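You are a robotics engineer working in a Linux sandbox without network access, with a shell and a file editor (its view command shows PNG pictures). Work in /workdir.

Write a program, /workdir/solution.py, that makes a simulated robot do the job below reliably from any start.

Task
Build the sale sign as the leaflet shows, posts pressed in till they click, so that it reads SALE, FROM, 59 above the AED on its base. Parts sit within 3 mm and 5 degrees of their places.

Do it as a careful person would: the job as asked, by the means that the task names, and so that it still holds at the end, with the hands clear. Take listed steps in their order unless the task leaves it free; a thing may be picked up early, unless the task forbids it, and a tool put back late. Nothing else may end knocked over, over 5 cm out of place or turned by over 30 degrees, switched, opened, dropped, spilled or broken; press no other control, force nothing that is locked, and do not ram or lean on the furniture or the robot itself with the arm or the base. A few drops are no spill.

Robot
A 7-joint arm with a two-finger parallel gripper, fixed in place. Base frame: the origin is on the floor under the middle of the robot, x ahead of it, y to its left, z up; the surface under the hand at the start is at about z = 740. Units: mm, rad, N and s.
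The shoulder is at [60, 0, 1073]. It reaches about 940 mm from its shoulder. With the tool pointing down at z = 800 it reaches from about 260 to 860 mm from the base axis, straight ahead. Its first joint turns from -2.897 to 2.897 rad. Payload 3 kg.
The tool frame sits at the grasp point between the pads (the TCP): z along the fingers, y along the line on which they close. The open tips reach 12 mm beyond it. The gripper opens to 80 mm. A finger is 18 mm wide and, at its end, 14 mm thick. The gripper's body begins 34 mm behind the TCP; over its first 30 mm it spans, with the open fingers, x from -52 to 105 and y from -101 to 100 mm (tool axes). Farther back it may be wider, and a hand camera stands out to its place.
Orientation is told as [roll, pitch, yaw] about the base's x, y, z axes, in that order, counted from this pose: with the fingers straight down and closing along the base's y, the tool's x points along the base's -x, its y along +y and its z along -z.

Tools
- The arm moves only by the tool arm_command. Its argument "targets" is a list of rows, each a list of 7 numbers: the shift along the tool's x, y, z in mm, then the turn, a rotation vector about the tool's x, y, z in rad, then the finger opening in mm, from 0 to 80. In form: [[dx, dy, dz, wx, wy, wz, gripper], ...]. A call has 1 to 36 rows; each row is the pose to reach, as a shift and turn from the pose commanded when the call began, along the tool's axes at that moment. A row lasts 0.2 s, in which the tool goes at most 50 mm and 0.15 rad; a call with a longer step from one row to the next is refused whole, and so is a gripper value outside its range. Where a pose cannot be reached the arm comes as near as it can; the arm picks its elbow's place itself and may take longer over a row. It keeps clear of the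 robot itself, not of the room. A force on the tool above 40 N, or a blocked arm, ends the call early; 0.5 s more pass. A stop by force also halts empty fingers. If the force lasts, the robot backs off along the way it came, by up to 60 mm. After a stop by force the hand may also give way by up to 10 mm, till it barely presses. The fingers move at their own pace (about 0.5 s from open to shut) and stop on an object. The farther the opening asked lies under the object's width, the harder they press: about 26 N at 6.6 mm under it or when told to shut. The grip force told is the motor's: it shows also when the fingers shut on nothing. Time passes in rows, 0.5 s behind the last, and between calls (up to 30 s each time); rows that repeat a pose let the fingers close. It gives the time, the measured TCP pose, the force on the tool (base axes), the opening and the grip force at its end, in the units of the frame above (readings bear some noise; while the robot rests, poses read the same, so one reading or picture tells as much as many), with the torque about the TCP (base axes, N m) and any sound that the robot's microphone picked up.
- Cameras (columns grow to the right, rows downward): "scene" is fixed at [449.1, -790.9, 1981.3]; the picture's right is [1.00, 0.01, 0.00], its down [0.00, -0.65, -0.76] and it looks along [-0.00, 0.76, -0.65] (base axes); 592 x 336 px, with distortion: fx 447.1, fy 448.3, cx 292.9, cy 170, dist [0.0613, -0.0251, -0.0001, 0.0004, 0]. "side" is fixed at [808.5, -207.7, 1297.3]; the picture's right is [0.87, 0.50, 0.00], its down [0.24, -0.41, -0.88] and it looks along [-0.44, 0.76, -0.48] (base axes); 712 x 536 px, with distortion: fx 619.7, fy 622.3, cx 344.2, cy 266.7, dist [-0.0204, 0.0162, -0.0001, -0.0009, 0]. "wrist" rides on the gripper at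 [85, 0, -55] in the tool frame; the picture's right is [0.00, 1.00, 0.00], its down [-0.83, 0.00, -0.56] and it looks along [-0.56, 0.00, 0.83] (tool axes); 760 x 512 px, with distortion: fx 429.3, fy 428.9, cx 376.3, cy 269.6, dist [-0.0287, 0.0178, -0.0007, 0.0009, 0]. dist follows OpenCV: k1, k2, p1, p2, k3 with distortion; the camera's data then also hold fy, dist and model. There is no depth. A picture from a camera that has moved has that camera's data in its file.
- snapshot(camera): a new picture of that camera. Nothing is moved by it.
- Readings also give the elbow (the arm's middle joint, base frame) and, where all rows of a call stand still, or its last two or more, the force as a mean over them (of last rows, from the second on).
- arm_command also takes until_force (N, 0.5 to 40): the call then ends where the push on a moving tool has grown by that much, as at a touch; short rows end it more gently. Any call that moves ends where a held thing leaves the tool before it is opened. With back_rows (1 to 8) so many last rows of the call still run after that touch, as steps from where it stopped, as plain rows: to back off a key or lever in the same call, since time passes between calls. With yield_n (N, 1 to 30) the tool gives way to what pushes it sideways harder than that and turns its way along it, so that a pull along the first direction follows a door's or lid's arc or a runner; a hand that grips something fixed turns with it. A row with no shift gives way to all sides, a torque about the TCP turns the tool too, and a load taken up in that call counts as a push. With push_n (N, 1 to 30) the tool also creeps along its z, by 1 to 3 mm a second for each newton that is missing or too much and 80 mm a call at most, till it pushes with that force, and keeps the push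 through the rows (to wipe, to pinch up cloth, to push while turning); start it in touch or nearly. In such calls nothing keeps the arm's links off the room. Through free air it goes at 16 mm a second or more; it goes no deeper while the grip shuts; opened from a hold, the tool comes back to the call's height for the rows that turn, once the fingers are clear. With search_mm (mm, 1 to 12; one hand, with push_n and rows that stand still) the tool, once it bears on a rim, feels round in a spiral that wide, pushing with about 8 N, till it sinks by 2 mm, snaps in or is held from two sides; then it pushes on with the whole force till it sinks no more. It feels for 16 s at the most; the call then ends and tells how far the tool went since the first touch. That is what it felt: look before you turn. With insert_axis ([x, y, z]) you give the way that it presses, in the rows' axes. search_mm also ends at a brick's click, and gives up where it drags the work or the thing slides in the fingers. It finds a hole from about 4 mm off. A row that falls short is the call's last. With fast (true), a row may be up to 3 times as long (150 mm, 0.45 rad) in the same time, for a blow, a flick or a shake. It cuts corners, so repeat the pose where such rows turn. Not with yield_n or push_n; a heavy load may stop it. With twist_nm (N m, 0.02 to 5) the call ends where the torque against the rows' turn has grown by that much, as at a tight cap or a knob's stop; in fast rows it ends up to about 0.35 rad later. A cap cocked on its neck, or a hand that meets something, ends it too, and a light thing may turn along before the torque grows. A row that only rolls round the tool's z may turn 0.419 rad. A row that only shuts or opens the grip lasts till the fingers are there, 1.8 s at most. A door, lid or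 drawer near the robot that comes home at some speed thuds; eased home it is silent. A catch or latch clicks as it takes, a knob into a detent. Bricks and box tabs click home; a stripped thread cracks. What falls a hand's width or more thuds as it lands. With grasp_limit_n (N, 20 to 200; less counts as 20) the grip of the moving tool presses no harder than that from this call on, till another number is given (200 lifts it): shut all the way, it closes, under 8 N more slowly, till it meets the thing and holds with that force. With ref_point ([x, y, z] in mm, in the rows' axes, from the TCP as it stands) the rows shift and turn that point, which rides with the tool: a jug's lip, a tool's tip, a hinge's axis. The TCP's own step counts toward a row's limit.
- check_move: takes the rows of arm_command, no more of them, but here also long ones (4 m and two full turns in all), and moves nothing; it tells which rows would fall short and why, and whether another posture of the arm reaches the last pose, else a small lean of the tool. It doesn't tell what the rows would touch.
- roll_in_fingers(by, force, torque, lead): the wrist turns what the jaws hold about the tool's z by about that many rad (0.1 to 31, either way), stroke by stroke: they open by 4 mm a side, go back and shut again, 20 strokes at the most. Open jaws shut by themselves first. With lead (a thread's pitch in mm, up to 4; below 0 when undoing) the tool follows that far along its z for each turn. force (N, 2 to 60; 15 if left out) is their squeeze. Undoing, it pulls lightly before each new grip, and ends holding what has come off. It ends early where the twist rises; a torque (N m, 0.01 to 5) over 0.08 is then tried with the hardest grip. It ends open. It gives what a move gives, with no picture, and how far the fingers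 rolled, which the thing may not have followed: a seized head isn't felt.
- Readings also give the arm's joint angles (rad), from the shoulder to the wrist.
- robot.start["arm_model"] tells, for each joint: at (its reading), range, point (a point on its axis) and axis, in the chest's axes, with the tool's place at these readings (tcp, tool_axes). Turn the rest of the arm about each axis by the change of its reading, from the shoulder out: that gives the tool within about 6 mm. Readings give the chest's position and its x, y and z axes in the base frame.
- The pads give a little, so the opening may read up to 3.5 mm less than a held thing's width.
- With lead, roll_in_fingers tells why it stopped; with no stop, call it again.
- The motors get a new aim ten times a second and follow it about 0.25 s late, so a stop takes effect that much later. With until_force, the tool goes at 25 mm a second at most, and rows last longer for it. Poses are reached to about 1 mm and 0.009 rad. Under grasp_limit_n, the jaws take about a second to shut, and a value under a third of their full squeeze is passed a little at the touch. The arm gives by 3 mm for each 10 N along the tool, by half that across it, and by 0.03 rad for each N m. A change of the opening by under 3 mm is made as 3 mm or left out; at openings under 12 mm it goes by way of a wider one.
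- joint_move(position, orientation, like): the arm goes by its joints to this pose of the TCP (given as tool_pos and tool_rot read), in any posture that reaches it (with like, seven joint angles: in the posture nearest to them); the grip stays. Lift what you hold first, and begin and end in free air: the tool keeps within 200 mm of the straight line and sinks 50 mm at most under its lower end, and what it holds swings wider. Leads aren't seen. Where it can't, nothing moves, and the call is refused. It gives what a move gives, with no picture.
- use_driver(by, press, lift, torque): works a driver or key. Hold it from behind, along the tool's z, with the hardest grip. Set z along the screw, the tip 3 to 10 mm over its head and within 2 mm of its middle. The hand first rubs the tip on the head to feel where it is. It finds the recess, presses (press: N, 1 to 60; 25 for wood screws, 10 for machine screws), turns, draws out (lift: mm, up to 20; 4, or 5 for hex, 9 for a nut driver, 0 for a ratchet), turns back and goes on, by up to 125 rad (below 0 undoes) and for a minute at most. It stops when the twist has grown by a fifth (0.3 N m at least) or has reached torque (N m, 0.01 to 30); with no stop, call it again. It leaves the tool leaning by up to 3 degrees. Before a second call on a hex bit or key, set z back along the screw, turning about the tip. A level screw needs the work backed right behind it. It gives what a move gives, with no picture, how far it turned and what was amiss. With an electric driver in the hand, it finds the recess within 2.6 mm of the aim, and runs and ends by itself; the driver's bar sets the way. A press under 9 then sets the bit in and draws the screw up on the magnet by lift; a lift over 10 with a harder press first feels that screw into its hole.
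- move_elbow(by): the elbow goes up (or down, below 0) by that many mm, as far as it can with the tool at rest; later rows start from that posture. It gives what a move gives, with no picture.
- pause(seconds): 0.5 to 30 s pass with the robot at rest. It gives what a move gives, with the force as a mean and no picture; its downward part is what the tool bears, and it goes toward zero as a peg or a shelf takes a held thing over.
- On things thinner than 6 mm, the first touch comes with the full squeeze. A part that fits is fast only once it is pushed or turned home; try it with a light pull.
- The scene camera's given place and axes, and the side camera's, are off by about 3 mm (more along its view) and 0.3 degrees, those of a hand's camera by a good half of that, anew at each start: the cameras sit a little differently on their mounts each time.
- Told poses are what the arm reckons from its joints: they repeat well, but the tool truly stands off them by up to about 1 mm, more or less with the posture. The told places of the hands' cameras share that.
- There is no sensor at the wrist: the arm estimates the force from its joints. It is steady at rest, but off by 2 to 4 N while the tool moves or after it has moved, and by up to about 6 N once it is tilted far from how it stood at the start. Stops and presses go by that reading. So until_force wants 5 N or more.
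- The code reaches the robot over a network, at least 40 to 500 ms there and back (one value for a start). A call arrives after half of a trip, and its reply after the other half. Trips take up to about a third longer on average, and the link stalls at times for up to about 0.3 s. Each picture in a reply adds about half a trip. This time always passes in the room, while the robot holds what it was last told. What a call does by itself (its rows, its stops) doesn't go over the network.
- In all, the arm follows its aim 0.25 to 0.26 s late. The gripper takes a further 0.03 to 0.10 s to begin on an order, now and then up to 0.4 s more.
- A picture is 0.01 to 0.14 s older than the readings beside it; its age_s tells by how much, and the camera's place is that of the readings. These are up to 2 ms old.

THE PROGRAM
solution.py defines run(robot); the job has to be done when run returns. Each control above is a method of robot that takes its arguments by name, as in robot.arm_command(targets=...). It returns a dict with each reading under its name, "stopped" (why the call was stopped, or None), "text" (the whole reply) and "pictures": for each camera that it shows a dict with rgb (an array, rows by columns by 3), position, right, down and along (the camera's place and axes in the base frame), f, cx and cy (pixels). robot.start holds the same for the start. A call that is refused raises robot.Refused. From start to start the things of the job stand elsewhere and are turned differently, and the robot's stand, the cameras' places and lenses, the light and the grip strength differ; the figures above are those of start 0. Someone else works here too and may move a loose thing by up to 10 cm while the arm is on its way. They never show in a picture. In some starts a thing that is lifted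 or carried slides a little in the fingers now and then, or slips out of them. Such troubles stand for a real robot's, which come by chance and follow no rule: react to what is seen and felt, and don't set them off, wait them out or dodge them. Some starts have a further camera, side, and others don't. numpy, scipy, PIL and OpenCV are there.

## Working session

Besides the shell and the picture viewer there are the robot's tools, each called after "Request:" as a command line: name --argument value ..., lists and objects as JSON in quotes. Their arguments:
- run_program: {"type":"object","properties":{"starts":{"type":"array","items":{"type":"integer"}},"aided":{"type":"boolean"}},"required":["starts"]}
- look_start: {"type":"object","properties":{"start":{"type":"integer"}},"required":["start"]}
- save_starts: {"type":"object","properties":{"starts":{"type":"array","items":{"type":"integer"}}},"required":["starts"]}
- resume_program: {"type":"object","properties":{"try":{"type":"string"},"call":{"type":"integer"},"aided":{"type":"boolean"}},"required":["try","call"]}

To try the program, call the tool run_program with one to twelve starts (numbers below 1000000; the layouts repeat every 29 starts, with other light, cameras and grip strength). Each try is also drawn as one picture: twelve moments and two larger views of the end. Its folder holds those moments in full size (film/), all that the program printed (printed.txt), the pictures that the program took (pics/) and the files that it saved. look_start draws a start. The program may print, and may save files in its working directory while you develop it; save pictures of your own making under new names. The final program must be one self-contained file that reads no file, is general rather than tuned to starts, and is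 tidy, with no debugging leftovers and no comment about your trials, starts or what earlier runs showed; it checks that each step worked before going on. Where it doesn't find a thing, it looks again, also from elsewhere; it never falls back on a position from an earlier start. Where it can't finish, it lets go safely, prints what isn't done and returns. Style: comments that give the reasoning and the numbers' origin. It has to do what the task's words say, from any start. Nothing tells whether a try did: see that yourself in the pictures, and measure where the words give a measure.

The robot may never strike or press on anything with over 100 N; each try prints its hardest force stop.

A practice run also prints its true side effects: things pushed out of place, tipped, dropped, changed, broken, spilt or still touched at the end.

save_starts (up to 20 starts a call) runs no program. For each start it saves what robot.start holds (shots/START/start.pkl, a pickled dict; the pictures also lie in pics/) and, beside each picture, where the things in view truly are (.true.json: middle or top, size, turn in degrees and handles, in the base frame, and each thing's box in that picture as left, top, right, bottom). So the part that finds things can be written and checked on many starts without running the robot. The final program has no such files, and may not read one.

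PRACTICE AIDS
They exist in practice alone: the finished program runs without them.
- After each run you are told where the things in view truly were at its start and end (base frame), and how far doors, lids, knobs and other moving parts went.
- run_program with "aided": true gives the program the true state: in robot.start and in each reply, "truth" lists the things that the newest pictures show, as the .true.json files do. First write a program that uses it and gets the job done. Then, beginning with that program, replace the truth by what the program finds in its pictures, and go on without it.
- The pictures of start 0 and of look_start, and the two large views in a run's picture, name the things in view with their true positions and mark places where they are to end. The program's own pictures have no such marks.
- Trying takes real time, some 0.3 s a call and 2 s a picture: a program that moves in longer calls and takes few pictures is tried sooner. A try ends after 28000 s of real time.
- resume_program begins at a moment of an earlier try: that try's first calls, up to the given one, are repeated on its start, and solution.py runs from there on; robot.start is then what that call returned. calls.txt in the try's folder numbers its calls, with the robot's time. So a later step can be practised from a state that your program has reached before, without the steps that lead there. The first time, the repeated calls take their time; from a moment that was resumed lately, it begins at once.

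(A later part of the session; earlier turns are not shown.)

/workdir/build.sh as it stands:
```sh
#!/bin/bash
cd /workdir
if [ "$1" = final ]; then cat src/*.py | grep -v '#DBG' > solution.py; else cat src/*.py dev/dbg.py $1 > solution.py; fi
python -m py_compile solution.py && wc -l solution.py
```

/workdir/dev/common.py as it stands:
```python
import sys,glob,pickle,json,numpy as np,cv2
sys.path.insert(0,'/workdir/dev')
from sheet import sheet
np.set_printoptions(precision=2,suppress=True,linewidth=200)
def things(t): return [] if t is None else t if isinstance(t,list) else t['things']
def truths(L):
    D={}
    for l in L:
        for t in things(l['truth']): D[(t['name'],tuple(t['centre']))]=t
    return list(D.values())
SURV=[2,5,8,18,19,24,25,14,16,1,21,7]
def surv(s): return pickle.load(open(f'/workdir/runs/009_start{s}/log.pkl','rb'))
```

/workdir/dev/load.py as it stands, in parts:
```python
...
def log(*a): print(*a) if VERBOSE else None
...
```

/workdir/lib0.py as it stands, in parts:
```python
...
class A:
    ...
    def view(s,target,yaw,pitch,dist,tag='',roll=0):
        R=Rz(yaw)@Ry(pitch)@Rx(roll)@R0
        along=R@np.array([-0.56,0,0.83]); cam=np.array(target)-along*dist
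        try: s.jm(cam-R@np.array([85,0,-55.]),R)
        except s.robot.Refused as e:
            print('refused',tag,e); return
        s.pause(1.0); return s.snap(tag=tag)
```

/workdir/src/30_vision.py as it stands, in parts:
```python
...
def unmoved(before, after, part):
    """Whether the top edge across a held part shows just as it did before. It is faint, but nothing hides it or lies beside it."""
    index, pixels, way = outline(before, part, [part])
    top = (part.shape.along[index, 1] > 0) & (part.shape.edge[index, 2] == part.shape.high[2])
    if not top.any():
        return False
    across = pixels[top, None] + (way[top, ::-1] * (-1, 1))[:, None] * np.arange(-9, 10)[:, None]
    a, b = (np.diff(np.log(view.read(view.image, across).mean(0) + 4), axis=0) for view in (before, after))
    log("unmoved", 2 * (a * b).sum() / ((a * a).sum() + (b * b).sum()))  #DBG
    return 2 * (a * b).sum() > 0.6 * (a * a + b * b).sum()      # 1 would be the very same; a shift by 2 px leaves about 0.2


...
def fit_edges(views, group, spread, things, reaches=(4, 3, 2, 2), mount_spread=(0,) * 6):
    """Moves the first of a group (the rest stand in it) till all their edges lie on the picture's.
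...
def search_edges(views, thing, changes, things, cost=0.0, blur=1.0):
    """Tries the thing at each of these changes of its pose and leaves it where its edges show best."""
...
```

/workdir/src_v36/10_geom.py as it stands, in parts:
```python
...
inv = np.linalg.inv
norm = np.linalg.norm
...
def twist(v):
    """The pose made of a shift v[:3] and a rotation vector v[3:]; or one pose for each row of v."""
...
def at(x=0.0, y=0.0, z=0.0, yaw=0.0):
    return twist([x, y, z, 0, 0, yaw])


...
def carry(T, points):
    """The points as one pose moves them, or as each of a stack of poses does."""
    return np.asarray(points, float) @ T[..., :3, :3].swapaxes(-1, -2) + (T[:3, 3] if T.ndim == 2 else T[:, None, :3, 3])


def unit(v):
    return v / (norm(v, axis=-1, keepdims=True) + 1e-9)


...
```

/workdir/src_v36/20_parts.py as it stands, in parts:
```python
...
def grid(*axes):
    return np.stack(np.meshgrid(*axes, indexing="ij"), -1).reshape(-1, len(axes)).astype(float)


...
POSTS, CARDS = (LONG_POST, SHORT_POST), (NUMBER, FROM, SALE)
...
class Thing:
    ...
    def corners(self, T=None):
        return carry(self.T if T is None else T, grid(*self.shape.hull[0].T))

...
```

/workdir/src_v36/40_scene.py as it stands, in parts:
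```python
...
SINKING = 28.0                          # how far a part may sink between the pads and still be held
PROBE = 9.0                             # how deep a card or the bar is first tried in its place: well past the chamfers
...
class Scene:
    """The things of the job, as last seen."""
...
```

```bash
cd /workdir; cat src/80_job.py | sed -n 330,640p; cat dev/mk_c.py
```

```text
        def leaves_room(place):
            with scene.supposing():
                part.on, part.local = scene.base, place
                return planner.possible(later[:2])

        if part is scene.posts[0]:      # the other posts must still be able to go in beside it
            step.places = list(filter(leaves_room, step.places)) or step.places
        as_it_came = part.on or (part is scene.bar and part.T[2, 2] > 0.999)
        transfer = planner.transfer(step) if as_it_came else planner.detour(step)
        if transfer and transfer.dead_end and part is not scene.bar:
            # If the part would only stand there as it stands here, its store is fetched nearer instead.
            alike = (abs((transfer.step.carrier.T @ transfer.place - part.T)[2]) < (0.15, 0.15, 0.15, 4)).all()
            fetch = alike and planner.fetch_store(step, transfer)
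            if fetch:
                part.lost = transfer.step.carrier is not TABLE_TOP
                return self.slide(*fetch)
        if transfer:
            return transfer
        carrier = part.on or part
        neighbours = [t for t in scene.fixtures() if t not in (carrier, scene.base)]
        if as_it_came:
            steps = [step] + [s for s in later if s.part.on is carrier]
            return self.make_room(carrier, lambda: planner.all_roomy(steps), neighbours)
        return self.make_room(part, lambda: planner.graspable(part), neighbours)

    def take(self, transfer):
        arm, scene, step, grip = self.arm, self.scene, transfer.step, transfer.grip
        part, span, opening = step.part, step.span(grip), step.opening(grip)
        edgewise = part.shape in CARDS and span > 10        # the cards are stiff plates, 3 mm thick
        log("plan", step.carrier.name, transfer.cost, grip[:3, 3], grip[:3, 2], transfer.place[:3, 3], (step.carrier.T @ transfer.place @ grip)[:3, 2])  #DBG
        arm.jaws(opening)
        if step.carrier is not scene.base or not part.on and part is not scene.bar:
            if step.carrier is not TABLE_TOP:       # a leaning hand will not see where the part goes in
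                for view in self.views_round(carry(step.carrier.T @ transfer.place, [0, 0, 0]), (300, 360, 420), [0]):
                    self.check(view, step.carrier)
        try:
            self.travel(transfer.descent.top, transfer.descent.posture)
            view = self.look()
            for thing in filter(None, (part.on, part)):
                self.check(view, thing)
            goal = raised(part.T @ grip, 3 * edgewise)
            above = raised(goal, arm.aim[2, 3] - goal[2, 3])
            if norm(untwist(inv(arm.aim) @ above) * (1, 1, 1, 50, 50, 50)) > 2.5:
                self.went(arm.move(above, 8, until_force=10))
            if not arm.move(goal, 8, until_force=10):
                part.lost = True
                arm.move(above, 8)
                raise Trouble(f"the hand met something at the {part.name}")
        except Trouble:
            self.planner.spurned += [transfer.descent.end] * (not part.on and part is not scene.bar)
            raise
        if edgewise and arm.lower(6, 5, 1):        # the tips feel for the table, and stay just off it
            arm.move(raised(arm.aim, 0.8))
        view = self.look()
        if part.on:
            scene.refine_part([view], part)
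        arm.shut(gently=edgewise)
        if arm.stopped:     # the tips have scraped on something
            arm.move(raised(arm.aim, 0.7))
            arm.shut(gently=edgewise)
        width = arm.opening
        if not 0.85 * span - 1 < width < span + 1.5:
            log("opening", arm.opening)  #DBG
            arm.jaws(opening)
            part.lost = True
            raise Trouble(f"the fingers missed the {part.name}")

        aside = table_step(part, [])
        home = Step(part, part.on, [], [], TENON if part.on is scene.holder else RAIL_TOP - RACK_FLOOR) if part.on else aside
        origin = inv(home.carrier.T) @ part.T
        self.targets = [(step, transfer.place)] * 2 + [(home, origin)] + [(aside, place) for place in self.planner.table_places(part)]
        # Shutting sets the part square between the pads.
        seen = untwist(inv(view.hand) @ part.T @ grip)
        log("grasp off", seen * (1, 1, 1, 1e3, 1e3, 1e3), arm.opening)  #DBG
        self.gripped = self.taken = twist(seen * (1, 0, 1, 0, 1, 0)) @ inv(grip)
        self.load, part.on, part.held, part.local = part, None, True, self.gripped
        mishap(self, "lift")  #DBG
        free = not arm.lower(-35, 15, 5)
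        self.went(True)
        if not free or (step.carrier is not TABLE_TOP and (abs(arm.opening - width) > 2 or self.slipped(self.look()))):
            print(f"The {part.name} has shifted in the fingers, so it is set down and taken anew.")
            log("SLIPPED")  #DBG
            del self.targets[:2]
            if self.enter(home, origin, 0):
                self.went(arm.move(raised(arm.aim, 30)))

    def slipped(self, view, probed=False):
        """Measures the load in the hand, and tells whether it has moved there."""
        part = self.load
        part.T = at(y=np.median(self.sides or [0])) @ self.gripped
        share = self.scene.refine_held(view, part, self.taken @ inv(self.gripped), probed)
        if part.shape in POSTS and share > 0.6:
            self.sides.append(carry(part.T @ inv(self.gripped), [0, 0, 30])[1])
        log("load", share, untwist(part.T @ inv(self.gripped)) * (1, 1, 1, 1e3, 1e3, 1e3), part.off(self.gripped))  #DBG
        moved = norm((part.corners() - part.corners(self.gripped))[:, ::2], axis=1).max() > 5
        if moved:
            self.gripped = twist(untwist(part.T @ inv(self.gripped)) * (1, 0, 1, 0, 1, 0)) @ self.gripped
        return moved

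    def put(self, step, place):
        """Takes the load to a place and puts it in. Tells whether that could be done."""
        arm, part, carrier = self.arm, step.part, step.carrier
        for _ in range(3):
            insertion = self.planner.insertion(step, place, inv(self.gripped), lenient=True)
            if insertion is None:
                return False
            self.travel(insertion.top, insertion.posture)
            view = self.look()
            if not self.slipped(view):
                break
        # If the camera looks down, it sees the part and its place together, and their errors cancel.
        sighted = carrier is not TABLE_TOP and min(arm.T[2, 2], view.told[2, 2]) < -0.85
        if not sighted:
            part.T = self.gripped
        for height in (7, 4, 2, 2) if sighted else (4,):
            if sighted:
                self.check(view, carrier)
            goal = raised(carrier.T @ place, step.entry + height)
            off = untwist(inv(goal) @ view.hand @ part.T)
            log("off", off * (1, 1, 1, 1e3, 1e3, 1e3))  #DBG
            if sighted and height < 7 and norm(off[:2]) < 0.7:
                break
            touched = not arm.move(arm.aim @ inv(view.hand) @ goal @ inv(part.T), 3, until_force=8)
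            self.went(True)
            if touched:
                break
            view = self.look()
        entered = self.enter(step, place, insertion.end[2, 3] - (insertion.top[2, 3] - step.entry - 15), view)
        self.went(arm.move(raised(arm.aim, max(insertion.top[2, 3] - arm.aim[2, 3], 10))))
        return entered

    def enter(self, step, place, slide, before=None):
        """Lowers the load from above its entry till `slide` short of its place, feeling about where it
        does not go in at once, and lets go. Tells whether it went in. `before` is the last picture of it."""
        arm, part, scene = self.arm, step.part, self.scene
        home, post = step.carrier.T @ place, part.shape in POSTS

        def height():
            return part.corners(arm.T @ part.T)[:, 2].min() - part.corners(home)[:, 2].min()

        hover, arm.clicked = arm.aim, False
        for number, nudge in enumerate(nudges(5 if post or step.carrier is scene.rack else 3.1, step.carrier is scene.rack)):
            if post and number % 5 == 1:        # it may have sunk in the fingers since, or swung on the rim
                view = self.look()
                if self.slipped(view) or self.slipped(view, probed=True):
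                    return False
            if number:
                arm.move(at(*step.carrier.T[:2, :2] @ nudge) @ hover, 3, until_force=12)
            touched = False
            if step.carrier is scene.base and not post:
                # Where a card or the bar catches on a post, it swings in the fingers with hardly any force.
                touched = arm.lower(height() - step.entry + PROBE, 8, 3)
                self.went(True)
                view = self.look()
                if not unmoved(before, view, part) and self.slipped(view, probed=True):
                    return False
            touched = touched or arm.lower(height() - slide + (4 if slide < 1 else 0), 8, 3)
            self.went(True)
            log("down", nudge, touched, height(), slide)  #DBG
            if step.carrier is TABLE_TOP:
                break
            if post and 3 < height() < step.entry - 3.5:
                # It has found the mouth. Either it rubs, or it hangs lower than was seen and is at its catch already.
                extra, force = (8, 22) if step.carrier is scene.base else (0, 14)     # the arm gives by 3 mm for each 10 N
                arm.lower(height() + extra, force, 1.5)
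                self.went(True)
            if post and arm.clicked or height() < slide + (4 if step.carrier is scene.base else 0.6 * step.entry):
                break
            hover = raised(hover, max(arm.T[2, 3] + 3 - hover[2, 3], 0))
            self.went(not arm.lower(arm.aim[2, 3] - hover[2, 3], 30, 5))
        else:
            return False
        if post and step.carrier is scene.base:
            if not self.press():
                return False
            self.done.append(part)
        arm.jaws(step.opening(inv(self.gripped)))
        # In the sign, or back where it came from, it is as expected; elsewhere it has to be looked at.
        if step.carrier is scene.base or (step.carrier is not TABLE_TOP and not step.grips):
            self.unload(step.carrier, place)
        else:
            self.unload(None, home)
        return True

    def press(self):
        """Presses a post till it clicks; that takes 12 to 18 N. If no click is heard, a light pull tells."""
        arm = self.arm
        for force in (20, 28, 35):
            arm.lower(16, force, 1.5)
            self.went(True)
            log("press", force, arm.clicked)  #DBG
            if arm.clicked:
                return True
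        arm.move(raised(arm.aim, 2))
        fast = arm.lower(-8, 8, 1)
        if not fast:
            arm.lower(-TENON, 15)
        return fast

    def sign_view(self):
        """A picture of the sign's front."""
        base = self.scene.base
        front = yaw_of(base.T) + np.pi / 2 + np.array([0, 0.35, -0.35, 0.7, -0.7])
        view = self.view_of(carry(base.T, [0, 0, 120]), front, (0.9, 0.75, 0.6, 0.45), (370, 430, 320))
        view = view or self.view_of(carry(base.T, [0, 0, 120]), front + np.pi, (0.9, 0.75, 0.6, 0.45), (370, 430, 320))
        if view is None:
            raise Trouble("cannot get a view of the sign")
        self.check(view, base)
        return view

    def verify(self, step, place):
        """Looks whether a card or the bar sits in its place."""
        part, view = step.part, self.sign_view()
        with self.scene.supposing():
            part.on, part.local = self.scene.base, place
            seated = self.scene.seated(view, part)
        if seated:
            self.accept(part, place)
        return seated

    def accept(self, part, place):
        part.on, part.local, part.lost = self.scene.base, place, False
        self.done.append(part)

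    def advance(self, step, later):
        """Does the next thing that the step's part needs. Tells whether it is in its place."""
        part = step.part
        if part.held:
            if not self.targets:
                raise GiveUp(f"the {part.name} cannot be put down")
            if not self.put(*self.targets[0]):
                del self.targets[0]
        elif part.lost:
            self.search(step)
        elif part.on is self.scene.base:
            part.lost = not self.verify(step, part.local)
        else:
            transfer = self.plan(step, later)
            if transfer:
                self.take(transfer)
        return part in self.done

    def persist(self, action, tries, part=None):
        """Repeats an action till it tells that it is done. Things that have moved are found again first."""
        reason = "it took too many tries"
        for _ in range(tries):
            try:
                for thing in self.scene.fixtures():
                    if thing.lost and thing is not part:
                        self.find_again(thing)
                if action():
                    return
            except Trouble as trouble:
                if reason != str(trouble):
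                    print(f"Trying again: {trouble}.")
                reason = str(trouble)
                log("TROUBLE", trouble)  #DBG
        raise GiveUp(reason)

    def inspect(self):
        """A last look at the sign, which also leaves the hand clear of it. The posts have clicked, and carry all the rest."""
        view = self.sign_view()
        self.done = [part for part in self.done if part.shape in POSTS or self.scene.seated(view, part)]
        return True

    def build(self):
        scene, base = self.scene, self.scene.base
        self.persist(self.survey, 3)
        self.persist(self.read_cards, 3)
        five, nine = (next(card for card in scene.numbers if card.name == name) for name in "59")
        outer = (-POST_X, POST_X)
        # In the leaflet's order. Each card comes to stand on the one below it.
        self.steps = [post_step(scene.posts[0], base, outer), post_step(scene.posts[1], base, [0]), post_step(scene.posts[2], base, outer),
                      card_step(five, base, -POST_X / 2, 0), card_step(nine, base, POST_X / 2, 0),
                      card_step(scene.strips[0], base, 0, 100), card_step(scene.strips[1], base, 0, 140), bar_step(scene.bar, base)]
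        self.persist(self.arrange, 8)
        for i, step in enumerate(self.steps):
            log("==", step.part.name)  #DBG
            if step.part.name == _PLAN.get("until"): return  #DBG
            self.persist(functools.partial(self.advance, step, self.steps[i + 1:]), 40, step.part)
        self.persist(self.tidy, 6)
        self.persist(self.inspect, 3)

    def withdraw(self):
        """Ends safely: what is still held is set down, and the hand goes up."""
        for target in [target for target in self.targets if target[0].carrier is not self.scene.base][:5]:
            with contextlib.suppress(Trouble, GiveUp):
                if self.load:
                    self.put(*target)
        if self.load:
            self.arm.lower(300, 8, 5)
        self.arm.jaws(40)
        self.arm.lower(-120, 15, 5)


def run(robot):
    job = Job(robot)
    try:
        job.build()
    except (GiveUp, robot.Refused) as reason:
        print(f"Cannot go on: {reason}.")
        log("GIVEUP", reason)  #DBG
        job.look()  #DBG
        job.withdraw()
    finally:  #DBG
        finish()  #DBG
    missing = [step.part.name for step in job.steps if step.part not in job.done] if job.steps else ["all parts"]
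    print("Not in place: " + ", ".join(missing) + "." if missing else "The sign is built.")
# held cards and bars that had not slipped (first take, went in at once), plus the two known false alarms
from load import *
import re
out=[]; rng=np.random.default_rng(0)
for d in sorted(glob.glob('/workdir/runs/029_*')+glob.glob('/workdir/runs/03[67]_*')):
    r,s=int(d[14:17]),int(d.split('start')[1]); K=pickle.load(open(d+'/kept.pkl','rb')); text=open(d+'/log.txt').read()
    for sec in text.split(' == ')[1:]:
        name=sec.split('\n')[0]
        if 'post' in name: continue
        last={(36,87,'FROM'):53,(37,92,'FROM'):55}.get((r,s,name))
        loads=re.findall(r'#(\d+) load (\S+) \[(.*)\] (\S+)',sec)
        if not loads or not last and (sec.count(' plan ')!=1 or sec.count(' down ')!=1 or 'TROUBLE' in sec or 'search' in sec or max(float(l[3]) for l in loads)>3): continue
        offs=[int(i) for i in re.findall(r'#(\d+) off ',sec)]; probes=[int(i) for i in re.findall(r'#(\d+) unmoved ',sec)]
        taken=[x[2] for x in K[int(loads[0][0])]['state'] if x[3]][0]; side=float(loads[0][2].split()[1])
        for i in sorted({int(l[0]) for l in loads}|set(probes)):
            if last and i>last: break
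            if last or rng.random()<(0.9 if name=='FROM' else 0.4):
                k=dict(K[i]); k['prints']=None; out.append(dict(id=(r,s,i),name=name,k=k,taken=taken,side=side,probed=i>offs[0]))
print(len(out),[(n,sum(o['name']==n for o in out)) for n in ('5','9','FROM','SALE','top bar')]); pickle.dump(out,open('/workdir/cases/cards.pkl','wb'))
```

```bash
cd /workdir && ./build.sh && cd dev && cat > /tmp/vA.py <<'EOF'
import os
SY=float(os.environ.get('SY',0.3)); RX=float(os.environ.get('RX',0.003)); DB=float(os.environ.get('DB',0.1)); PRE=int(os.environ.get('PRE',1))
def refine_held(self, view, part, undo, probed):
    start, things = part.T, self.things()
    spread, doubt, bands = (0.7, 0, 0.5, 0, 0.006, 0), DB, 1
    if part.shape in CARDS:
        if PRE:
            fit_edges([view], [part], (0,SY,0,RX,0,RX), things, (3, 2))
        else:
            spread=(0.7,SY,0.5,RX,0.006,RX)
    square, lever, down = part.T, norm(part.corners(), axis=1).max(), unit(-view.hand[2, :3] * (1, 0, 1))
    sinks, swings = grid([0] if probed else np.arange(-0.4, SINKING, 0.4), np.arange(-0.3, 0.3, 0.5 / lever)).T
    changes = twist(np.c_[np.outer(sinks, down), np.outer(swings, (0, 1, 0))])
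    falls = (carry(changes, part.corners()) - part.corners()) @ down
    likely = falls.min(1) > -PROBE - 1 if probed else falls.mean(1) > sinks - 1
    share, _ = fit_edges([view], [part], spread, things, (4, 3, 2, 2))
    found = [(share, share, part.T)]
    for band in np.array_split(np.nonzero(likely)[0], bands):
        sunk_by = at(*down * sinks[band].mean() * (bands > 1))
        part.T = square if probed else sunk_by @ undo @ square
        search_edges([view], part, changes[band] @ inv(sunk_by), things, cost=0.003 * np.hypot(sinks, swings * lever)[band])
        share, _ = fit_edges([view], [part], spread, things, (3, 2, 2))
        found.append((share - doubt, share, part.T))
    log("held", [f[1] for f in found], 0)
    _, share, part.T = max(found, key=lambda f: f[0])
    return share
Scene.refine_held=refine_held
EOF
python t_k.py; echo; PRE=1 python t_k.py /tmp/vA.py; echo; PRE=0 python t_k.py /tmp/vA.py
```

```text
2365 solution.py
5 carried 35 false 0 missed 5 gain p5,p25 [0.15 0.24] err50 0.43
5 probed 7 false 0 missed 3 gain p5,p25 [-0.    0.01] err50 0.59
9 carried 24 false 0 missed 4 gain p5,p25 [0.18 0.23] err50 0.55
9 probed 10 false 0 missed 3 gain p5,p25 [-0.01  0.08] err50 0.54
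FROM carried 76 false 0 missed 15 gain p5,p25 [-0.01  0.22] err50 0.45
FROM probed 31 false 2 missed 10 gain p5,p25 [-0.01  0.08] err50 0.52
SALE carried 32 false 0 missed 4 gain p5,p25 [0.11 0.22] err50 0.63
SALE probed 8 false 1 missed 7 gain p5,p25 [-0.06 -0.  ] err50 0.23
top bar carried 25 false 0 missed 6 gain p5,p25 [0.25 0.44] err50 0.91
top bar probed 10 false 0 missed 4 gain p5,p25 [-0.04  0.01] err50 0.8
false [(36, 87, 53), (37, 92, 55), (37, 97, 72)] missed 61

5 carried 35 false 0 missed 4 gain p5,p25 [0.15 0.24] err50 0.41
5 probed 7 false 0 missed 3 gain p5,p25 [0.03 0.06] err50 0.62
9 carried 24 false 0 missed 6 gain p5,p25 [-0.    0.14] err50 0.52
9 probed 10 false 0 missed 3 gain p5,p25 [0.   0.09] err50 0.56
FROM carried 76 false 1 missed 21 gain p5,p25 [0.05 0.16] err50 0.47
FROM probed 31 false 0 missed 12 gain p5,p25 [-0.06  0.07] err50 0.61
SALE carried 32 false 0 missed 6 gain p5,p25 [0.03 0.2 ] err50 0.61
SALE probed 8 false 1 missed 6 gain p5,p25 [0.   0.01] err50 0.28
top bar carried 25 false 0 missed 6 gain p5,p25 [0.25 0.44] err50 0.91
top bar probed 10 false 0 missed 4 gain p5,p25 [-0.04  0.01] err50 0.8
false [(36, 81, 54), (37, 97, 72)] missed 71

5 carried 35 false 0 missed 5 gain p5,p25 [0.14 0.25] err50 0.41
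5 probed 7 false 0 missed 4 gain p5,p25 [0.02 0.03] err50 0.62
9 carried 24 false 0 missed 4 gain p5,p25 [0.03 0.2 ] err50 0.54
9 probed 10 false 0 missed 5 gain p5,p25 [-0.03  0.01] err50 0.57
FROM carried 76 false 0 missed 18 gain p5,p25 [0.06 0.19] err50 0.54
FROM probed 31 false 1 missed 9 gain p5,p25 [-0.01  0.08] err50 0.63
SALE carried 32 false 0 missed 7 gain p5,p25 [0.05 0.24] err50 0.64
SALE probed 8 false 1 missed 7 gain p5,p25 [0. 0.] err50 0.28
top bar carried 25 false 0 missed 6 gain p5,p25 [0.25 0.44] err50 0.91
top bar probed 10 false 0 missed 4 gain p5,p25 [-0.04  0.01] err50 0.8
false [(29, 56, 52), (37, 97, 72)] missed 69
```

```bash
cd /workdir && ls runs | tail -30 | cut -c1-3 | uniq; grep -h -A2 "unmoved" runs/037_*/log.txt | grep -E "unmoved" | awk '{print $NF}' | sort -n | tr '\n' ' '; echo; grep -H -A3 "unmoved" runs/037_*/log.txt | grep -E "unmoved (-|0\.[0-5])" -A2 | cut -c1-200
```

```text
034
035
036
037
038
-0.21 -0.09 -0.05 0.05 0.07 0.13 0.15 0.40 0.43 0.50 0.76 0.87 0.89 0.92 0.93 0.94 0.95 0.95 0.95 0.95 0.95 0.96 0.97 0.97 0.97 0.97 0.97 0.98 0.98 0.98 0.98 0.98 0.98 0.98 0.99 0.99 0.99 0.99 0.99 0.99 0.99 0.99 0.99 0.99 0.99 0.99 0.99 0.99 0.99 0.99 0.99 0.99 0.99 0.99 0.99 0.99 0.99 1.00 1.00 1.00 1.00 1.00 1.00 1.00 1.00 1.00 
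runs/037_start92/log.txt:  364 #55 unmoved 0.43
runs/037_start92/log.txt-  364 #55 held (0.47 0.59) [0.96 -0.61 53.0]
runs/037_start92/log.txt-  364 #55 load 0.59 [0.96 0.94 -0.61 0.00 53.0 0.00] 5.14
--
runs/037_start92/log.txt:  380 #59 unmoved -0.05
runs/037_start92/log.txt-  380 #59 held (0.64 0.76) [0.48 -0.59 -41.8]
runs/037_start92/log.txt-  380 #59 load 0.76 [0.48 0.94 -0.59 -0.00 -41.8 -0.00] 4.54
--
runs/037_start92/log.txt:  389 #60 unmoved -0.09
runs/037_start92/log.txt-  389 #60 held (0.56 0.53) [0.30 0.28 16.4]
runs/037_start92/log.txt-  389 #60 load 0.56 [0.48 0.94 0.31 -0.00 -0.93 -0.00] 1.13
--
runs/037_start92/log.txt:  696 #100 unmoved -0.21
runs/037_start92/log.txt-  696 #100 held (0.55 0.51) [0.22 -0.50 -8.18]
runs/037_start92/log.txt-  696 #100 load 0.55 [0.25 0.94 -0.26 0.00 -0.39 0.00] 1.02
--
runs/037_start98/log.txt:  649 #84 unmoved 0.40
runs/037_start98/log.txt-  649 #84 held (0.82 0.82) [0.55 0.01 0.67]
runs/037_start98/log.txt-  649 #84 load 0.82 [0.55 0.41 0.02 0.00 0.99 0.00] 0.77
--
runs/037_start98/log.txt:  653 #85 unmoved 0.15
runs/037_start98/log.txt-  653 #85 held (0.82 0.80) [0.19 -0.23 -26.7]
runs/037_start98/log.txt-  653 #85 load 0.82 [0.73 0.41 0.10 0.00 0.23 0.00] 0.86
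--
runs/037_start98/log.txt:  664 #86 unmoved 0.07
runs/037_start98/log.txt-  664 #86 held (0.26 0.42) [0.08 -0.05 -53.1]
runs/037_start98/log.txt-  664 #86 load 0.42 [0.08 0.41 -0.05 0.00 -53.1 0.00] 5.54
--
runs/037_start98/log.txt:  694 #92 unmoved 0.50
runs/037_start98/log.txt-  694 #92 held (0.72 0.74) [0.11 -0.24 -22.0]
runs/037_start98/log.txt-  694 #92 load 0.72 [0.51 0.41 0.04 0.00 0.07 0.00] 0.66
--
runs/037_start98/log.txt:  704 #93 unmoved 0.13
runs/037_start98/log.txt-  704 #93 held (0.68 0.74) [0.37 -0.13 -55.2]
runs/037_start98/log.txt-  704 #93 load 0.68 [0.39 0.41 -0.07 0.00 0.88 0.00] 0.64
--
runs/037_start98/log.txt:  712 #94 unmoved 0.05
runs/037_start98/log.txt-  712 #94 held (0.32 0.43) [-0.12 -0.18 -80.9]
runs/037_start98/log.txt-  712 #94 load 0.43 [-0.12 0.41 -0.18 0.00 -80.9 0.00] 8.70
```

```bash
cd /workdir && sed -i 's/return 2 \* (a \* b).sum() > 0.6 \* (a \* a + b \* b).sum()      # 1 would be the very same; a shift by 2 px leaves about 0.2/return 2 * (a * b).sum() > 0.3 * (a * a + b * b).sum()      # 1 would be the very same; a shift by 2 px leaves under 0.2/' src/30_vision.py && grep -n "very same" src/30_vision.py && ./build.sh && cd dev && time python t_f.py 2>&1 | tail -8 | cut -c1-220
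```

```text
165:    return 2 * (a * b).sum() > 0.3 * (a * a + b * b).sum()      # 1 would be the very same; a shift by 2 px leaves under 0.2
2365 solution.py
Traceback (most recent call last):
  File "/workdir/dev/t_f.py", line 20, in <module>
    pickle.dump(R,open(f'/tmp/f_{sys.argv[1]}.pkl','wb'))
                                 ~~~~~~~~^^^
IndexError: list index out of range
real	6m46.334s
user	13m14.834s
sys	0m1.034s
```

```bash
cd /workdir; cat src/10_geom.py src/20_parts.py src/70_arm.py; sed -n 260,362p src/30_vision.py
```

```text
# ----------------------------------------------------------------------------
# Rigid poses (4 x 4 matrices)
# ----------------------------------------------------------------------------

UP = np.array([0.0, 0.0, 1.0])
FINGERS_DOWN = np.diag([-1.0, 1.0, -1.0])   # the tool's axes at roll = pitch = yaw = 0
inv = np.linalg.inv
norm = np.linalg.norm


def pose(position=(0, 0, 0), axes=None):
    T = np.eye(4)
    T[:3, 3] = position
    if axes is not None:
        u, _, vt = np.linalg.svd(axes)       # told axes are rounded: square them up
        T[:3, :3] = u @ vt
    return T


def twist(v):
    """The pose made of a shift v[:3] and a rotation vector v[3:]; or one pose for each row of v."""
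    v = np.array(v, float)
    T = np.zeros(v.shape[:-1] + (4, 4))
    T[..., :3, :3] = cv2.Rodrigues(v[3:])[0] if v.ndim == 1 else Rotation.from_rotvec(v[:, 3:]).as_matrix()
    T[..., :3, 3], T[..., 3, 3] = v[..., :3], 1
    return T


def untwist(T):
    return np.r_[T[:3, 3], Rotation.from_matrix(T[:3, :3]).as_rotvec()]


def at(x=0.0, y=0.0, z=0.0, yaw=0.0):
    return twist([x, y, z, 0, 0, yaw])


def yaw_of(T):
    return float(np.arctan2(T[1, 0], T[0, 0]))


def wrap(angle):
    return (angle + np.pi) % (2 * np.pi) - np.pi


def carry(T, points):
    """The points as one pose moves them, or as each of a stack of poses does."""
    return np.asarray(points, float) @ T[..., :3, :3].swapaxes(-1, -2) + (T[:3, 3] if T.ndim == 2 else T[:, None, :3, 3])


def unit(v):
    return v / (norm(v, axis=-1, keepdims=True) + 1e-9)


def raised(T, height):
    return at(z=height) @ T


def between(A, B, share):
    """The pose that lies this share of the straight way from A to B."""
    return A @ twist(untwist(inv(A) @ B) * share)


def hand_pose(x, y, z, yaw=0.0, pitch=0.0, roll=0.0):
    """Fingers down, closing along the y of a frame turned by yaw; the camera is on its -x side."""
    return at(x, y, z, yaw) @ twist([0, 0, 0, 0, pitch, 0]) @ twist([0, 0, 0, roll, 0, 0]) @ pose(axes=FINGERS_DOWN)


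# ----------------------------------------------------------------------------
# The kit. Sizes (mm) are measured on the parts; where they lie is found anew.
# ----------------------------------------------------------------------------

TABLE = 740.0


def box(x, y, z):
    """Bounds (2 x 3) from three pairs; a single number is a half width."""
    return np.array([(-s, s) if np.isscalar(s) else sorted(s) for s in (x, y, z)], float).T


def grid(*axes):
    return np.stack(np.meshgrid(*axes, indexing="ij"), -1).reshape(-1, len(axes)).astype(float)


def skin(boxes, step):
    """Points all over the faces of the boxes."""
    points = []
    for low, high in boxes:
        p = grid(*[np.linspace(a, b, int(np.ceil((b - a) / step)) + 1) for a, b in zip(low, high)])
        points.append(p[((p == low) | (p == high)).any(1)])
    return np.vstack(points)


class Shape:
    """A union of boxes: `boxes` give the edges that a camera sees, `hull` the room it takes."""

    def __init__(self, boxes, hull=None, step=4.0):
        self.boxes = np.array(boxes)
        self.hull = self.boxes if hull is None else np.array(hull)
        self.middle, self.size = self.hull[0].mean(0), self.hull[0, 1] - self.hull[0, 0]     # of its main body
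        self.skin = skin(self.hull, max(step, 8))
        self.low, self.high = self.hull[:, 0].min(0), self.hull[:, 1].max(0)
        axes, rows = np.eye(3), []
        for b, k, i, j in itertools.product(self.boxes, range(3), (0, 1), (0, 1)):
            u, v, length = (k + 1) % 3, (k + 2) % 3, b[1, k] - b[0, k]
            count = max(4, int(length / step))       # short edges tell as much as long ones
            inset = min(length * 0.35, step / 2)
            p = np.zeros((count, 3))
            p[:, k], p[:, u], p[:, v] = np.linspace(b[0, k] + inset, b[1, k] - inset, count), b[i, u], b[j, v]
            # Where boxes meet flush there is no edge to see.
            out_u, out_v = 0.1 * (2 * i - 1) * axes[u], 0.1 * (2 * j - 1) * axes[v]
            one, other, both = (self.holds(p + d) for d in (out_u - out_v, out_v - out_u, out_u + out_v))
            p = p[~(one | other | both) | ((one != other) & both)]
            rows.append(np.c_[p, np.tile(np.r_[axes[k], 10 * out_u, 10 * out_v], (len(p), 1))])
        self.edge, self.along, *self.faces = np.hsplit(np.vstack(rows), 4)     # faces: the two that meet there

    def holds(self, points):
        p = points[:, None]
        return ((p > self.boxes[:, 0]) & (p < self.boxes[:, 1])).all(-1).any(1)


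def socket_block(half_x, half_y, z, sockets):
    """A block along x with a 16 x 12 socket at each of these places."""
    ends = [-half_x] + [x + side for x in sockets for side in (-8, 8)] + [half_x]
    return ([box(half_x, (side * 6, side * half_y), z) for side in (-1, 1)]
            + [box(ends[i:i + 2], 6, z) for i in range(0, len(ends), 2)])


def post_shape(height, pin):
    """An H section with a groove to either side, counted from the shoulder over its tenon. Its core tapers at the top."""
    tenon = box(7.5, 5.5, (-TENON, 0))
    pins = [box(3, 3, (height, height + pin - 2))] if pin else []      # round, and pointed: a box of about its look
    flanges = [box((5 * i, 11 * i), (2 * j, 8 * j), (0, height)) for i, j in grid((-1, 1), (-1, 1))]
    return Shape([box(5, 8, (0, height - 4)), box(4, 8, (height - 4, height)), tenon] + flanges + pins,
                 [box(11, 8, (0, height)), tenon, box(3.5, 3.5, (0, height + pin))], step=3)


TENON, PIN = 18.0, 13.0
LONG, SHORT = 192.0, 98.0               # the posts from shoulder to top
BASE_TOP, HOLDER_TOP, RACK_FLOOR, RAIL_TOP = 34.0, 29.0, 8.0, 22.0
POST_X = 82.0                           # the outer sockets of the base, and the bar's holes
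HOLDER_X = 60.0
SLOTS = (-62.5, -2.5, 62.5)             # the rack's slots, from its front to its back

# The things on the table have their origin on it, under their middle, and face their own -y.
BASE = Shape([box(110, 50, (0, 12.5))] + socket_block(100, 20, (12.5, BASE_TOP), (-POST_X, 0, POST_X)),
             [box(110, 50, (0, 12.5)), box(100, 20, (0, BASE_TOP))])
HOLDER = Shape([box(100, 35, (0, 10))] + socket_block(90, 20, (10, HOLDER_TOP), (-HOLDER_X, 0, HOLDER_X)),
               [box(100, 35, (0, 10)), box(90, 20, (10, HOLDER_TOP))])
RACK = Shape([box(124.5, 87, (0, RACK_FLOOR))]
             + [box(124.5, (y + side * 2.5, y + side * 10), (RACK_FLOOR, RAIL_TOP)) for y in SLOTS for side in (-1, 1)],
             [box(125, 87.5, (0, RACK_FLOOR))] + [box(125, (y - 10.5, y + 10.5), (0, RAIL_TOP)) for y in SLOTS], step=6)
BAR = Shape([box(98, 11, (0, 16))], step=3)
LONG_POST, SHORT_POST = post_shape(LONG, PIN), post_shape(SHORT, 0)
# Cards stand on their origin, printed on the -y face.
NUMBER, FROM, SALE = (Shape([box(w / 2, 1.5, (0, h))], step=3) for w, h in ((70, 100), (152, 40), (152, 50)))
POSTS, CARDS = (LONG_POST, SHORT_POST), (NUMBER, FROM, SALE)
# Counted from the middle of the table top: a wall at its left end, and the kit's carton in the corner there.
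TABLE_HALF = np.array([600.0, 400.0])
ROOM = Shape([box((-800, -600), 1500, (-700, 1200)), box((-600, -280), (190, 400), (0, 100))], step=200)
RIM = Shape([box(*TABLE_HALF, (-1, 0))], step=6)
LEAFLET = Shape([box(210, (0, 2), (0, 297))], [box(216, (-4, 60), (0, 302))], step=25)      # an A3 board on a prop
LEAFLET_LEAN = 0.47


def in_slot(shape, x, y, yaw, turn):
    """The pose in the rack of a card that stands there, turned in its own plane by quarters."""
    return at(x, y, RACK_FLOOR + shape.size[0 if turn else 2] / 2, yaw) @ twist([0, 0, 0, 0, turn, 0]) @ at(*-shape.middle)


class Thing:
    """A shape at a pose T: in the base frame, or in the tool frame while it is held."""

    def __init__(self, name, shape, local, on=None):
        self.name, self.shape = name, shape
        self.on, self.local = on, local     # the thing that it stands in and moves with, and its pose there
        self.held = False
        self.lost = False       # it has moved by itself: T is only where it was last
        self.vouched = False    # it was thought lost, but was found where it had been
        self.print = None       # of a card: how its front looks
        self.read = True        # of a card: whether that print was seen since it fell, so that its top is known

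    @property
    def T(self):
        return self.local if self.on is None else self.on.T @ self.local

    @T.setter
    def T(self, T):
        self.local = T if self.on is None else inv(self.on.T) @ T

    def corners(self, T=None):
        return carry(self.T if T is None else T, grid(*self.shape.hull[0].T))

    def off(self, T):
        """How far its farthest corner is from where it would be at the pose T."""
        return norm(self.corners() - self.corners(T), axis=1).max()

    def lying(self, rank=0):
        """A frame in its middle, with z along its most (or second most) upright axis and x along the
        longer of the other two; and its half sizes in that frame."""
        size, axes = self.shape.size, np.eye(3)
        k = np.argsort(-abs(self.T[2, :3]))[rank]
        x, z = axes[(size * (1 - axes[k])).argmax()], axes[k] * np.sign(self.T[2, k])
        frame = pose(self.shape.middle, np.array([x, np.cross(z, x), z]).T)
        return frame, size @ abs(frame[:3, :3]) / 2

    def flat(self):
        """Its pose if it came down on the table, with the side up that is most nearly so."""
        frame, half = self.lying()
        T = self.T @ frame
        return at(*T[:2, 3], TABLE + half[2], yaw_of(T)) @ inv(frame)


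# ----------------------------------------------------------------------------
# Moving
# ----------------------------------------------------------------------------

class Trouble(Exception):
    """Something did not go as planned; the step may be tried again."""


class GiveUp(Exception):
    """The job cannot be finished."""


class Arm:
    """The robot's controls, in terms of tool poses."""

    def __init__(self, robot):
        self.robot, self.grip, self.clicked = robot, 80.0, False
        self.note(robot.start)
        self.aim = self.T

    def note(self, reply):
        self.T = pose(reply["tool_pos"], Rotation.from_euler("xyz", reply["tool_rot"]).as_matrix() @ FINGERS_DOWN)
        self.q, self.opening = np.array(reply["joint angles"]), reply["opening"]
        self.force, self.stopped = np.array(reply["contact_force"]), reply["stopped"]
        heard = " ".join(line for line in reply["text"].splitlines() if line.startswith("heard"))
        self.clicked = (self.clicked or "snap" in heard or "click" in heard) and " pop" not in heard       # pop: out again
        if self.stopped:        # the robot then takes the pose that it has as the commanded one
            self.aim = self.T
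        odd(reply)  #DBG

    def move(self, goal, step=30.0, **options):
        """Straight to a pose. Tells whether the move ran to its end."""
        while True:
            change = untwist(inv(self.aim) @ goal)
            count = int(max(norm(change[:3]) / step, norm(change[3:]) / 0.1)) + 1
            rows = [[*(change * (i + 1) / count).tolist(), self.grip] for i in range(min(count, 36))]
            self.aim = self.aim @ twist(rows[-1][:6])
            self.note(self.robot.arm_command(targets=rows, **options))
            if self.stopped or count <= 36:
                return not self.stopped

    def lower(self, depth, force, step=3.0):
        """Down (or up) till a touch with this force. Tells whether there was one."""
        return not self.move(raised(self.aim, -depth), step, until_force=force)

    def wipe(self, goal, force):
        """Sideways to a pose, pressing down with this force; the robot sets the height."""
        self.move(goal, 7, push_n=force, insert_axis=(-self.aim[2, :3]).tolist())
        self.aim = self.T

    def jump(self, goal, posture):
        """To a pose by the joints."""
        with warnings.catch_warnings():       # with a level hand the angles are not unique, but any will do
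            warnings.simplefilter("ignore")
            turn = Rotation.from_matrix(goal[:3, :3] @ FINGERS_DOWN).as_euler("xyz")
        reply = self.robot.joint_move(position=goal[:3, 3].tolist(), orientation=turn.tolist(), like=posture.tolist())
        self.aim = goal
        self.note(reply)
        return not self.stopped

    def jaws(self, opening):
        if opening != self.grip:
            self.grip = float(opening)
            self.note(self.robot.arm_command(targets=[[0, 0, 0, 0, 0, 0, self.grip]]))

    def shut(self, gently):
        """Gently is the least that the gripper has, 20 N; the jaws then take a second longer."""
        self.grip = 0.0
        self.note(self.robot.arm_command(targets=[[0] * 7] * (8 if gently else 1), grasp_limit_n=20 if gently else 200))

    def rest(self, seconds=0.5):
        self.note(self.robot.pause(seconds=seconds))

    def picture(self):
        return self.robot.snapshot(camera="wrist")["pictures"]["wrist"]


    """Shifts and turns on the table, up to this reach and turn."""
    shifts, turns = np.arange(-reach, reach + 1e-6, step), np.arange(-turn, turn + 1e-6, turn_step)
    return grid(shifts, shifts, [0], [0], [0], turns)


MAP_CELL = 4.0
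MAP_X, MAP_Y = np.arange(-250, 1100, MAP_CELL), np.arange(-750, 1100, MAP_CELL)


def colour_map(views, colour, height, things):
    """A plan of the table at this height: +1 where the views show the colour, -1 where not, 0 unseen."""
    points = grid(MAP_X, MAP_Y, [TABLE + height])
    total, count = np.zeros(len(points)), np.zeros(len(points))
    for view in views:
        p = carry(inv(view.told @ view.mount), points)
        seen = view.shows(p, things)
        pixels = view.pixels(p).reshape(len(MAP_X), len(MAP_Y), 2)
        total += seen * (2 * view.read(view.colours[colour], pixels).ravel() - 1)
        count += seen
    return (total / np.maximum(count, 1)).reshape(len(MAP_X), len(MAP_Y)).astype(np.float32)


def find_patches(plan, half_x, half_y, allowed, count=3):
    """The poses at which a rectangle is best filled with the plan's colour and ringed by others."""
    radius = int((np.hypot(half_x, half_y) + 24) / MAP_CELL)
    cells = grid(*[np.arange(-radius, radius + 1) * MAP_CELL] * 2, [0])
    best, best_yaw = np.full(plan.shape, -1.0), np.zeros(plan.shape)
    for yaw in np.arange(0, np.pi, np.pi / 60):
        beyond = (abs(carry(at(yaw=-yaw), cells)[:, :2]) - (half_x, half_y)).max(1).reshape(2 * radius + 1, -1)
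        inside, ring = beyond < 0, (beyond > 3) & (beyond < 20)
        score = cv2.filter2D(plan, -1, (inside / inside.sum() - ring / ring.sum()) / 2, borderType=cv2.BORDER_CONSTANT)
        best_yaw[score > best] = yaw
        best = np.maximum(best, score)
    x, y = np.meshgrid(MAP_X, MAP_Y, indexing="ij")
    best[~allowed(x, y)] = -1
    found = []
    while len(found) < count and best.max() > 0.4:
        cell = np.unravel_index(best.argmax(), best.shape)
        found.append((float(best[cell]), at(x[cell], y[cell], TABLE, best_yaw[cell])))
        best[np.hypot(x - x[cell], y - y[cell]) < 60] = -1
    return found


def find_table(views, shoulder, things):
    """The pose of the table top: the rectangle of its size, facing the robot and under these things, whose sides show best."""
    shifts, found = np.arange(-480, 481, 4.0), []
    for bearing in np.arange(-0.9, 1.7, 0.01):
        frame, best = at(*shoulder[:2], TABLE, bearing - np.pi / 2) @ at(y=300 + TABLE_HALF[1]), []
        for across, along in ((0, 1), (1, 0)):
            shift, side, share = grid(shifts, (-1, 1), np.linspace(-0.8, 0.8, 12)).T
            p = np.outer(shift + side * TABLE_HALF[across], frame[:3, across]) + np.outer(share * TABLE_HALF[along], frame[:3, along])
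            score = -sum((100.0 * (abs((inv(frame) @ thing.T)[across, 3] - shifts) > TABLE_HALF[across]) for thing in things), 0 * shifts)
            for view in views:
                pixels = view.project(frame[:3, 3] + p).reshape(len(shifts), 2, -1, 2)
                way = unit(np.gradient(pixels, axis=2))
                score += view.edginess(pixels.reshape(len(shifts), -1, 2), way.reshape(len(shifts), -1, 2), 1.5).sum(1)
            best.append((score.max(), shifts[score.argmax()]))
        found.append((best[0][0] + best[1][0], frame @ at(best[0][1], best[1][1])))
    log("table", np.sort([f[0] for f in found])[[-1, -10, 90]])  #DBG
    return max(found, key=lambda f: f[0])[1]


def find_leaflet(views):
    """The leaflet, as an obstacle: its print is matched between views, and a leaning board laid through it."""
    sift = cv2.SIFT_create(1500)
    marks = []
    for view in views:
        keys, traits = sift.detectAndCompute(cv2.cvtColor(view.lens["rgb"], cv2.COLOR_RGB2GRAY), None)
        if len(keys) > 1:
            marks.append((*view.rays([key.pt for key in keys]), traits))
    points = [np.zeros((0, 3))]
    for (eye_a, ways_a, traits_a), (eye_b, ways_b, traits_b) in itertools.combinations(marks, 2):
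        pairs = [(m.queryIdx, m.trainIdx) for m, second in cv2.BFMatcher().knnMatch(traits_a, traits_b, 2)
                 if m.distance < 0.85 * second.distance]
        if pairs and norm(eye_a - eye_b) > 60:
            a, b = ways_a[[i for i, _ in pairs]], ways_b[[j for _, j in pairs]]
            normal = np.cross(a, b)
            size = norm(normal, axis=1) + 1e-9
            depth = (np.cross(eye_b - eye_a, b) * normal).sum(1) / size ** 2
            meet = abs(normal @ (eye_b - eye_a)) / size < 4         # the two rays pass within 4 mm
            points.append((eye_a + a * depth[:, None])[meet & (depth > 200)])
    points = np.vstack(points)
    points = points[(points[:, 2] > TABLE + 15) & (points[:, 2] < TABLE + 275)]
    best = (0, None, None, None)
    for yaw in np.arange(-np.pi, np.pi, 0.02):
        p = carry(at(z=-TABLE, yaw=-yaw), points)
        foot = p[:, 1] - p[:, 2] * np.tan(LEAFLET_LEAN)      # where the board's lower edge would be
        votes = abs(foot[:, None] - foot[::4]) < 8
        if votes.size and votes.sum(0).max() > best[0]:
            on_board = votes[:, votes.sum(0).argmax()]
            best = (on_board.sum(), yaw, np.median(foot[on_board]), p[on_board])
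    count, yaw, foot, p = best
    if count < 30 or np.ptp(p[:, 2]) < 120:
        return None
    # Sideways it stands about where it covers most of the matches; its outline then tells where exactly.
    middles = np.linspace(p[:, 0].min(), p[:, 0].max(), 200)
    covered = (abs(p[:, :1] - middles) < LEAFLET.high[0]).sum(0)
    middle = np.median(middles[covered >= 0.97 * covered.max()])
    leaflet = Thing("leaflet", LEAFLET, at(z=TABLE, yaw=yaw) @ twist([middle, foot, 0, -LEAFLET_LEAN, 0, 0]))
    search_edges(views, leaflet, grid(np.arange(-50, 51), [0], [0], [0], [0], [0]), [], blur=2.5)
    return leaflet
```

```bash
cd /workdir && cat dev/t_f.py; ls -la /tmp/f_*.pkl; cp solution.py /tmp/dev_solution.py; cat dev/load.py | head -30; ./build.sh final && python dev/lint.py; grep -nE "log\(|mishap|keep\(|compare\(|_STATE|_PLAN|odd\(|true_of|DBG|open\(|pickle" solution.py
```

```text
import os; os.environ['OMP_NUM_THREADS']=os.environ['OPENBLAS_NUM_THREADS']='1'
import load
from load import *
import multiprocessing as mp
cv2.setNumThreads(1)
def get(n):
    c,K=pickle.load(open(f'/workdir/cases/{n:03d}.pkl','rb')); views=[restore(k)[0] for k in K]; S=restore(K[-1])[1]
    part=next(p for p in S.parts+[S.bar] if p.name==c[3]); last=part.T
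    part.on=None; part.local=None; part.held=False
    S.review(views,part); return c,views,S,part,last
def one(n):
    try: c,views,S,part,last=get(n)
    except Exception as e: return n,None
    t=time.time(); sh=find_fallen(views,part,S.things())
    e=np.nan if part.local is None else norm(carry(part.T,(part.shape.low+part.shape.high)/2)-c[5])
    return n,(c[:5],sh,e,time.time()-t,part.local)
if __name__=='__main__':
    C=pickle.load(open('cases.pkl','rb')); sel=eval(sys.argv[2]) if len(sys.argv)>2 else [n for n,c in enumerate(C) if c[4]==1]
    with mp.Pool(2) as P: R=dict(P.map(one,sel,1))
    pickle.dump(R,open(f'/tmp/f_{sys.argv[1]}.pkl','wb'))
    R={n:r for n,r in R.items() if r}
    good=[n for n,r in R.items() if r[2]<6 and r[1]>=0.4]; weak=[n for n,r in R.items() if r[2]<6 and r[1]<0.4]; false=[n for n,r in R.items() if not r[2]<6 and r[1]>=0.4]; miss=[n for n,r in R.items() if not r[2]<6 and r[1]<0.4]
    print(len(R),'good',len(good),'weak',weak,'false',[(n,round(R[n][2])) for n in false],'miss',miss,'t',np.mean([r[3] for r in R.values()]))
-rw-r--r-- 1 agent agent 35544 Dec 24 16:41 /tmp/f_new.pkl
-rw-r--r-- 1 agent agent 35090 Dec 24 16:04 /tmp/f_old.pkl
-rw-r--r-- 1 agent agent  5737 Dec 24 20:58 /tmp/f_post2.pkl
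from common import *
import time
for f in sorted(glob.glob('/workdir/src/*.py')): exec(compile(open(f).read(),f,'exec'))
def true_pose(T,name,k=0):
    t=[t for t in T if t['name']==name][k]; return at(*t['centre'][:2],TABLE,np.radians(t['yaw']))
def true_fixtures(T):
    return dict(base=true_pose(T,'sign base'),bar=true_pose(T,'black top bar'),holder=true_pose(T,'short post')@at(60),rack=true_pose(T,'red word strip')@at(-10,62.5))
def err(A,B,sym=False):
    d=inv(A)@B; y=np.degrees(yaw_of(d))
    if sym: y=(y+90)%180-90
    return np.r_[d[:2,3],y].round(1)
def draw(view,items,things,scale=1):
    im=cv2.resize(view.lens['rgb'][:,:,::-1],None,fx=scale,fy=scale,interpolation=cv2.INTER_CUBIC)
    for t in items:
        i,p,w=outline(view,t,things)
        if len(i)==0: continue
        f,n,wt=nearest_edges(view,p,w,2); e=abs(((f-p)*n).sum(1))
        for a,b,c in zip(p,wt,e): cv2.circle(im,tuple(((a+.5)*scale-.5).round().astype(int).tolist()),1,(255,0,0) if b<.1 else (0,255,0) if c<1 else (0,0,255),-1)
    return im
def log(*a): print(*a) if VERBOSE else None
VERBOSE=False
def odd(r): pass
def keep(*a): pass
def compare(*a): pass
def rundir(r,s): return glob.glob(f'/workdir/runs/{r:03d}_start{s}')[0]
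_K={}
def kept(r,s):
    if (r,s) not in _K: _K[r,s]=pickle.load(open(rundir(r,s)+'/kept.pkl','rb'))
    return _K[r,s]
def restore(k):
2272 solution.py
unused def run 2264
longest [138, 138, 138, 139, 139, 139, 144, 146]
330:        logs = np.log(cv2.GaussianBlur(self.image, (0, 0), 0.8) + 4)
394:    a, b = (np.diff(np.log(view.read(view.image, across).mean(0) + 4), axis=0) for view in (before, after))
632:def in_the_open(points, things):
649:            fits = (length < LONG + 15) & in_the_open(ends.mean(1), things)
```

```bash
cd /workdir/dev && (nohup python t_f.py v39 > /tmp/t_f.out 2>&1 &) ; rm -rf ../src_v39; cp -r ../src ../src_v39; df -h /workdir | tail -1
```

```text
/dev/vda        252G   17G   65G  21% /
```

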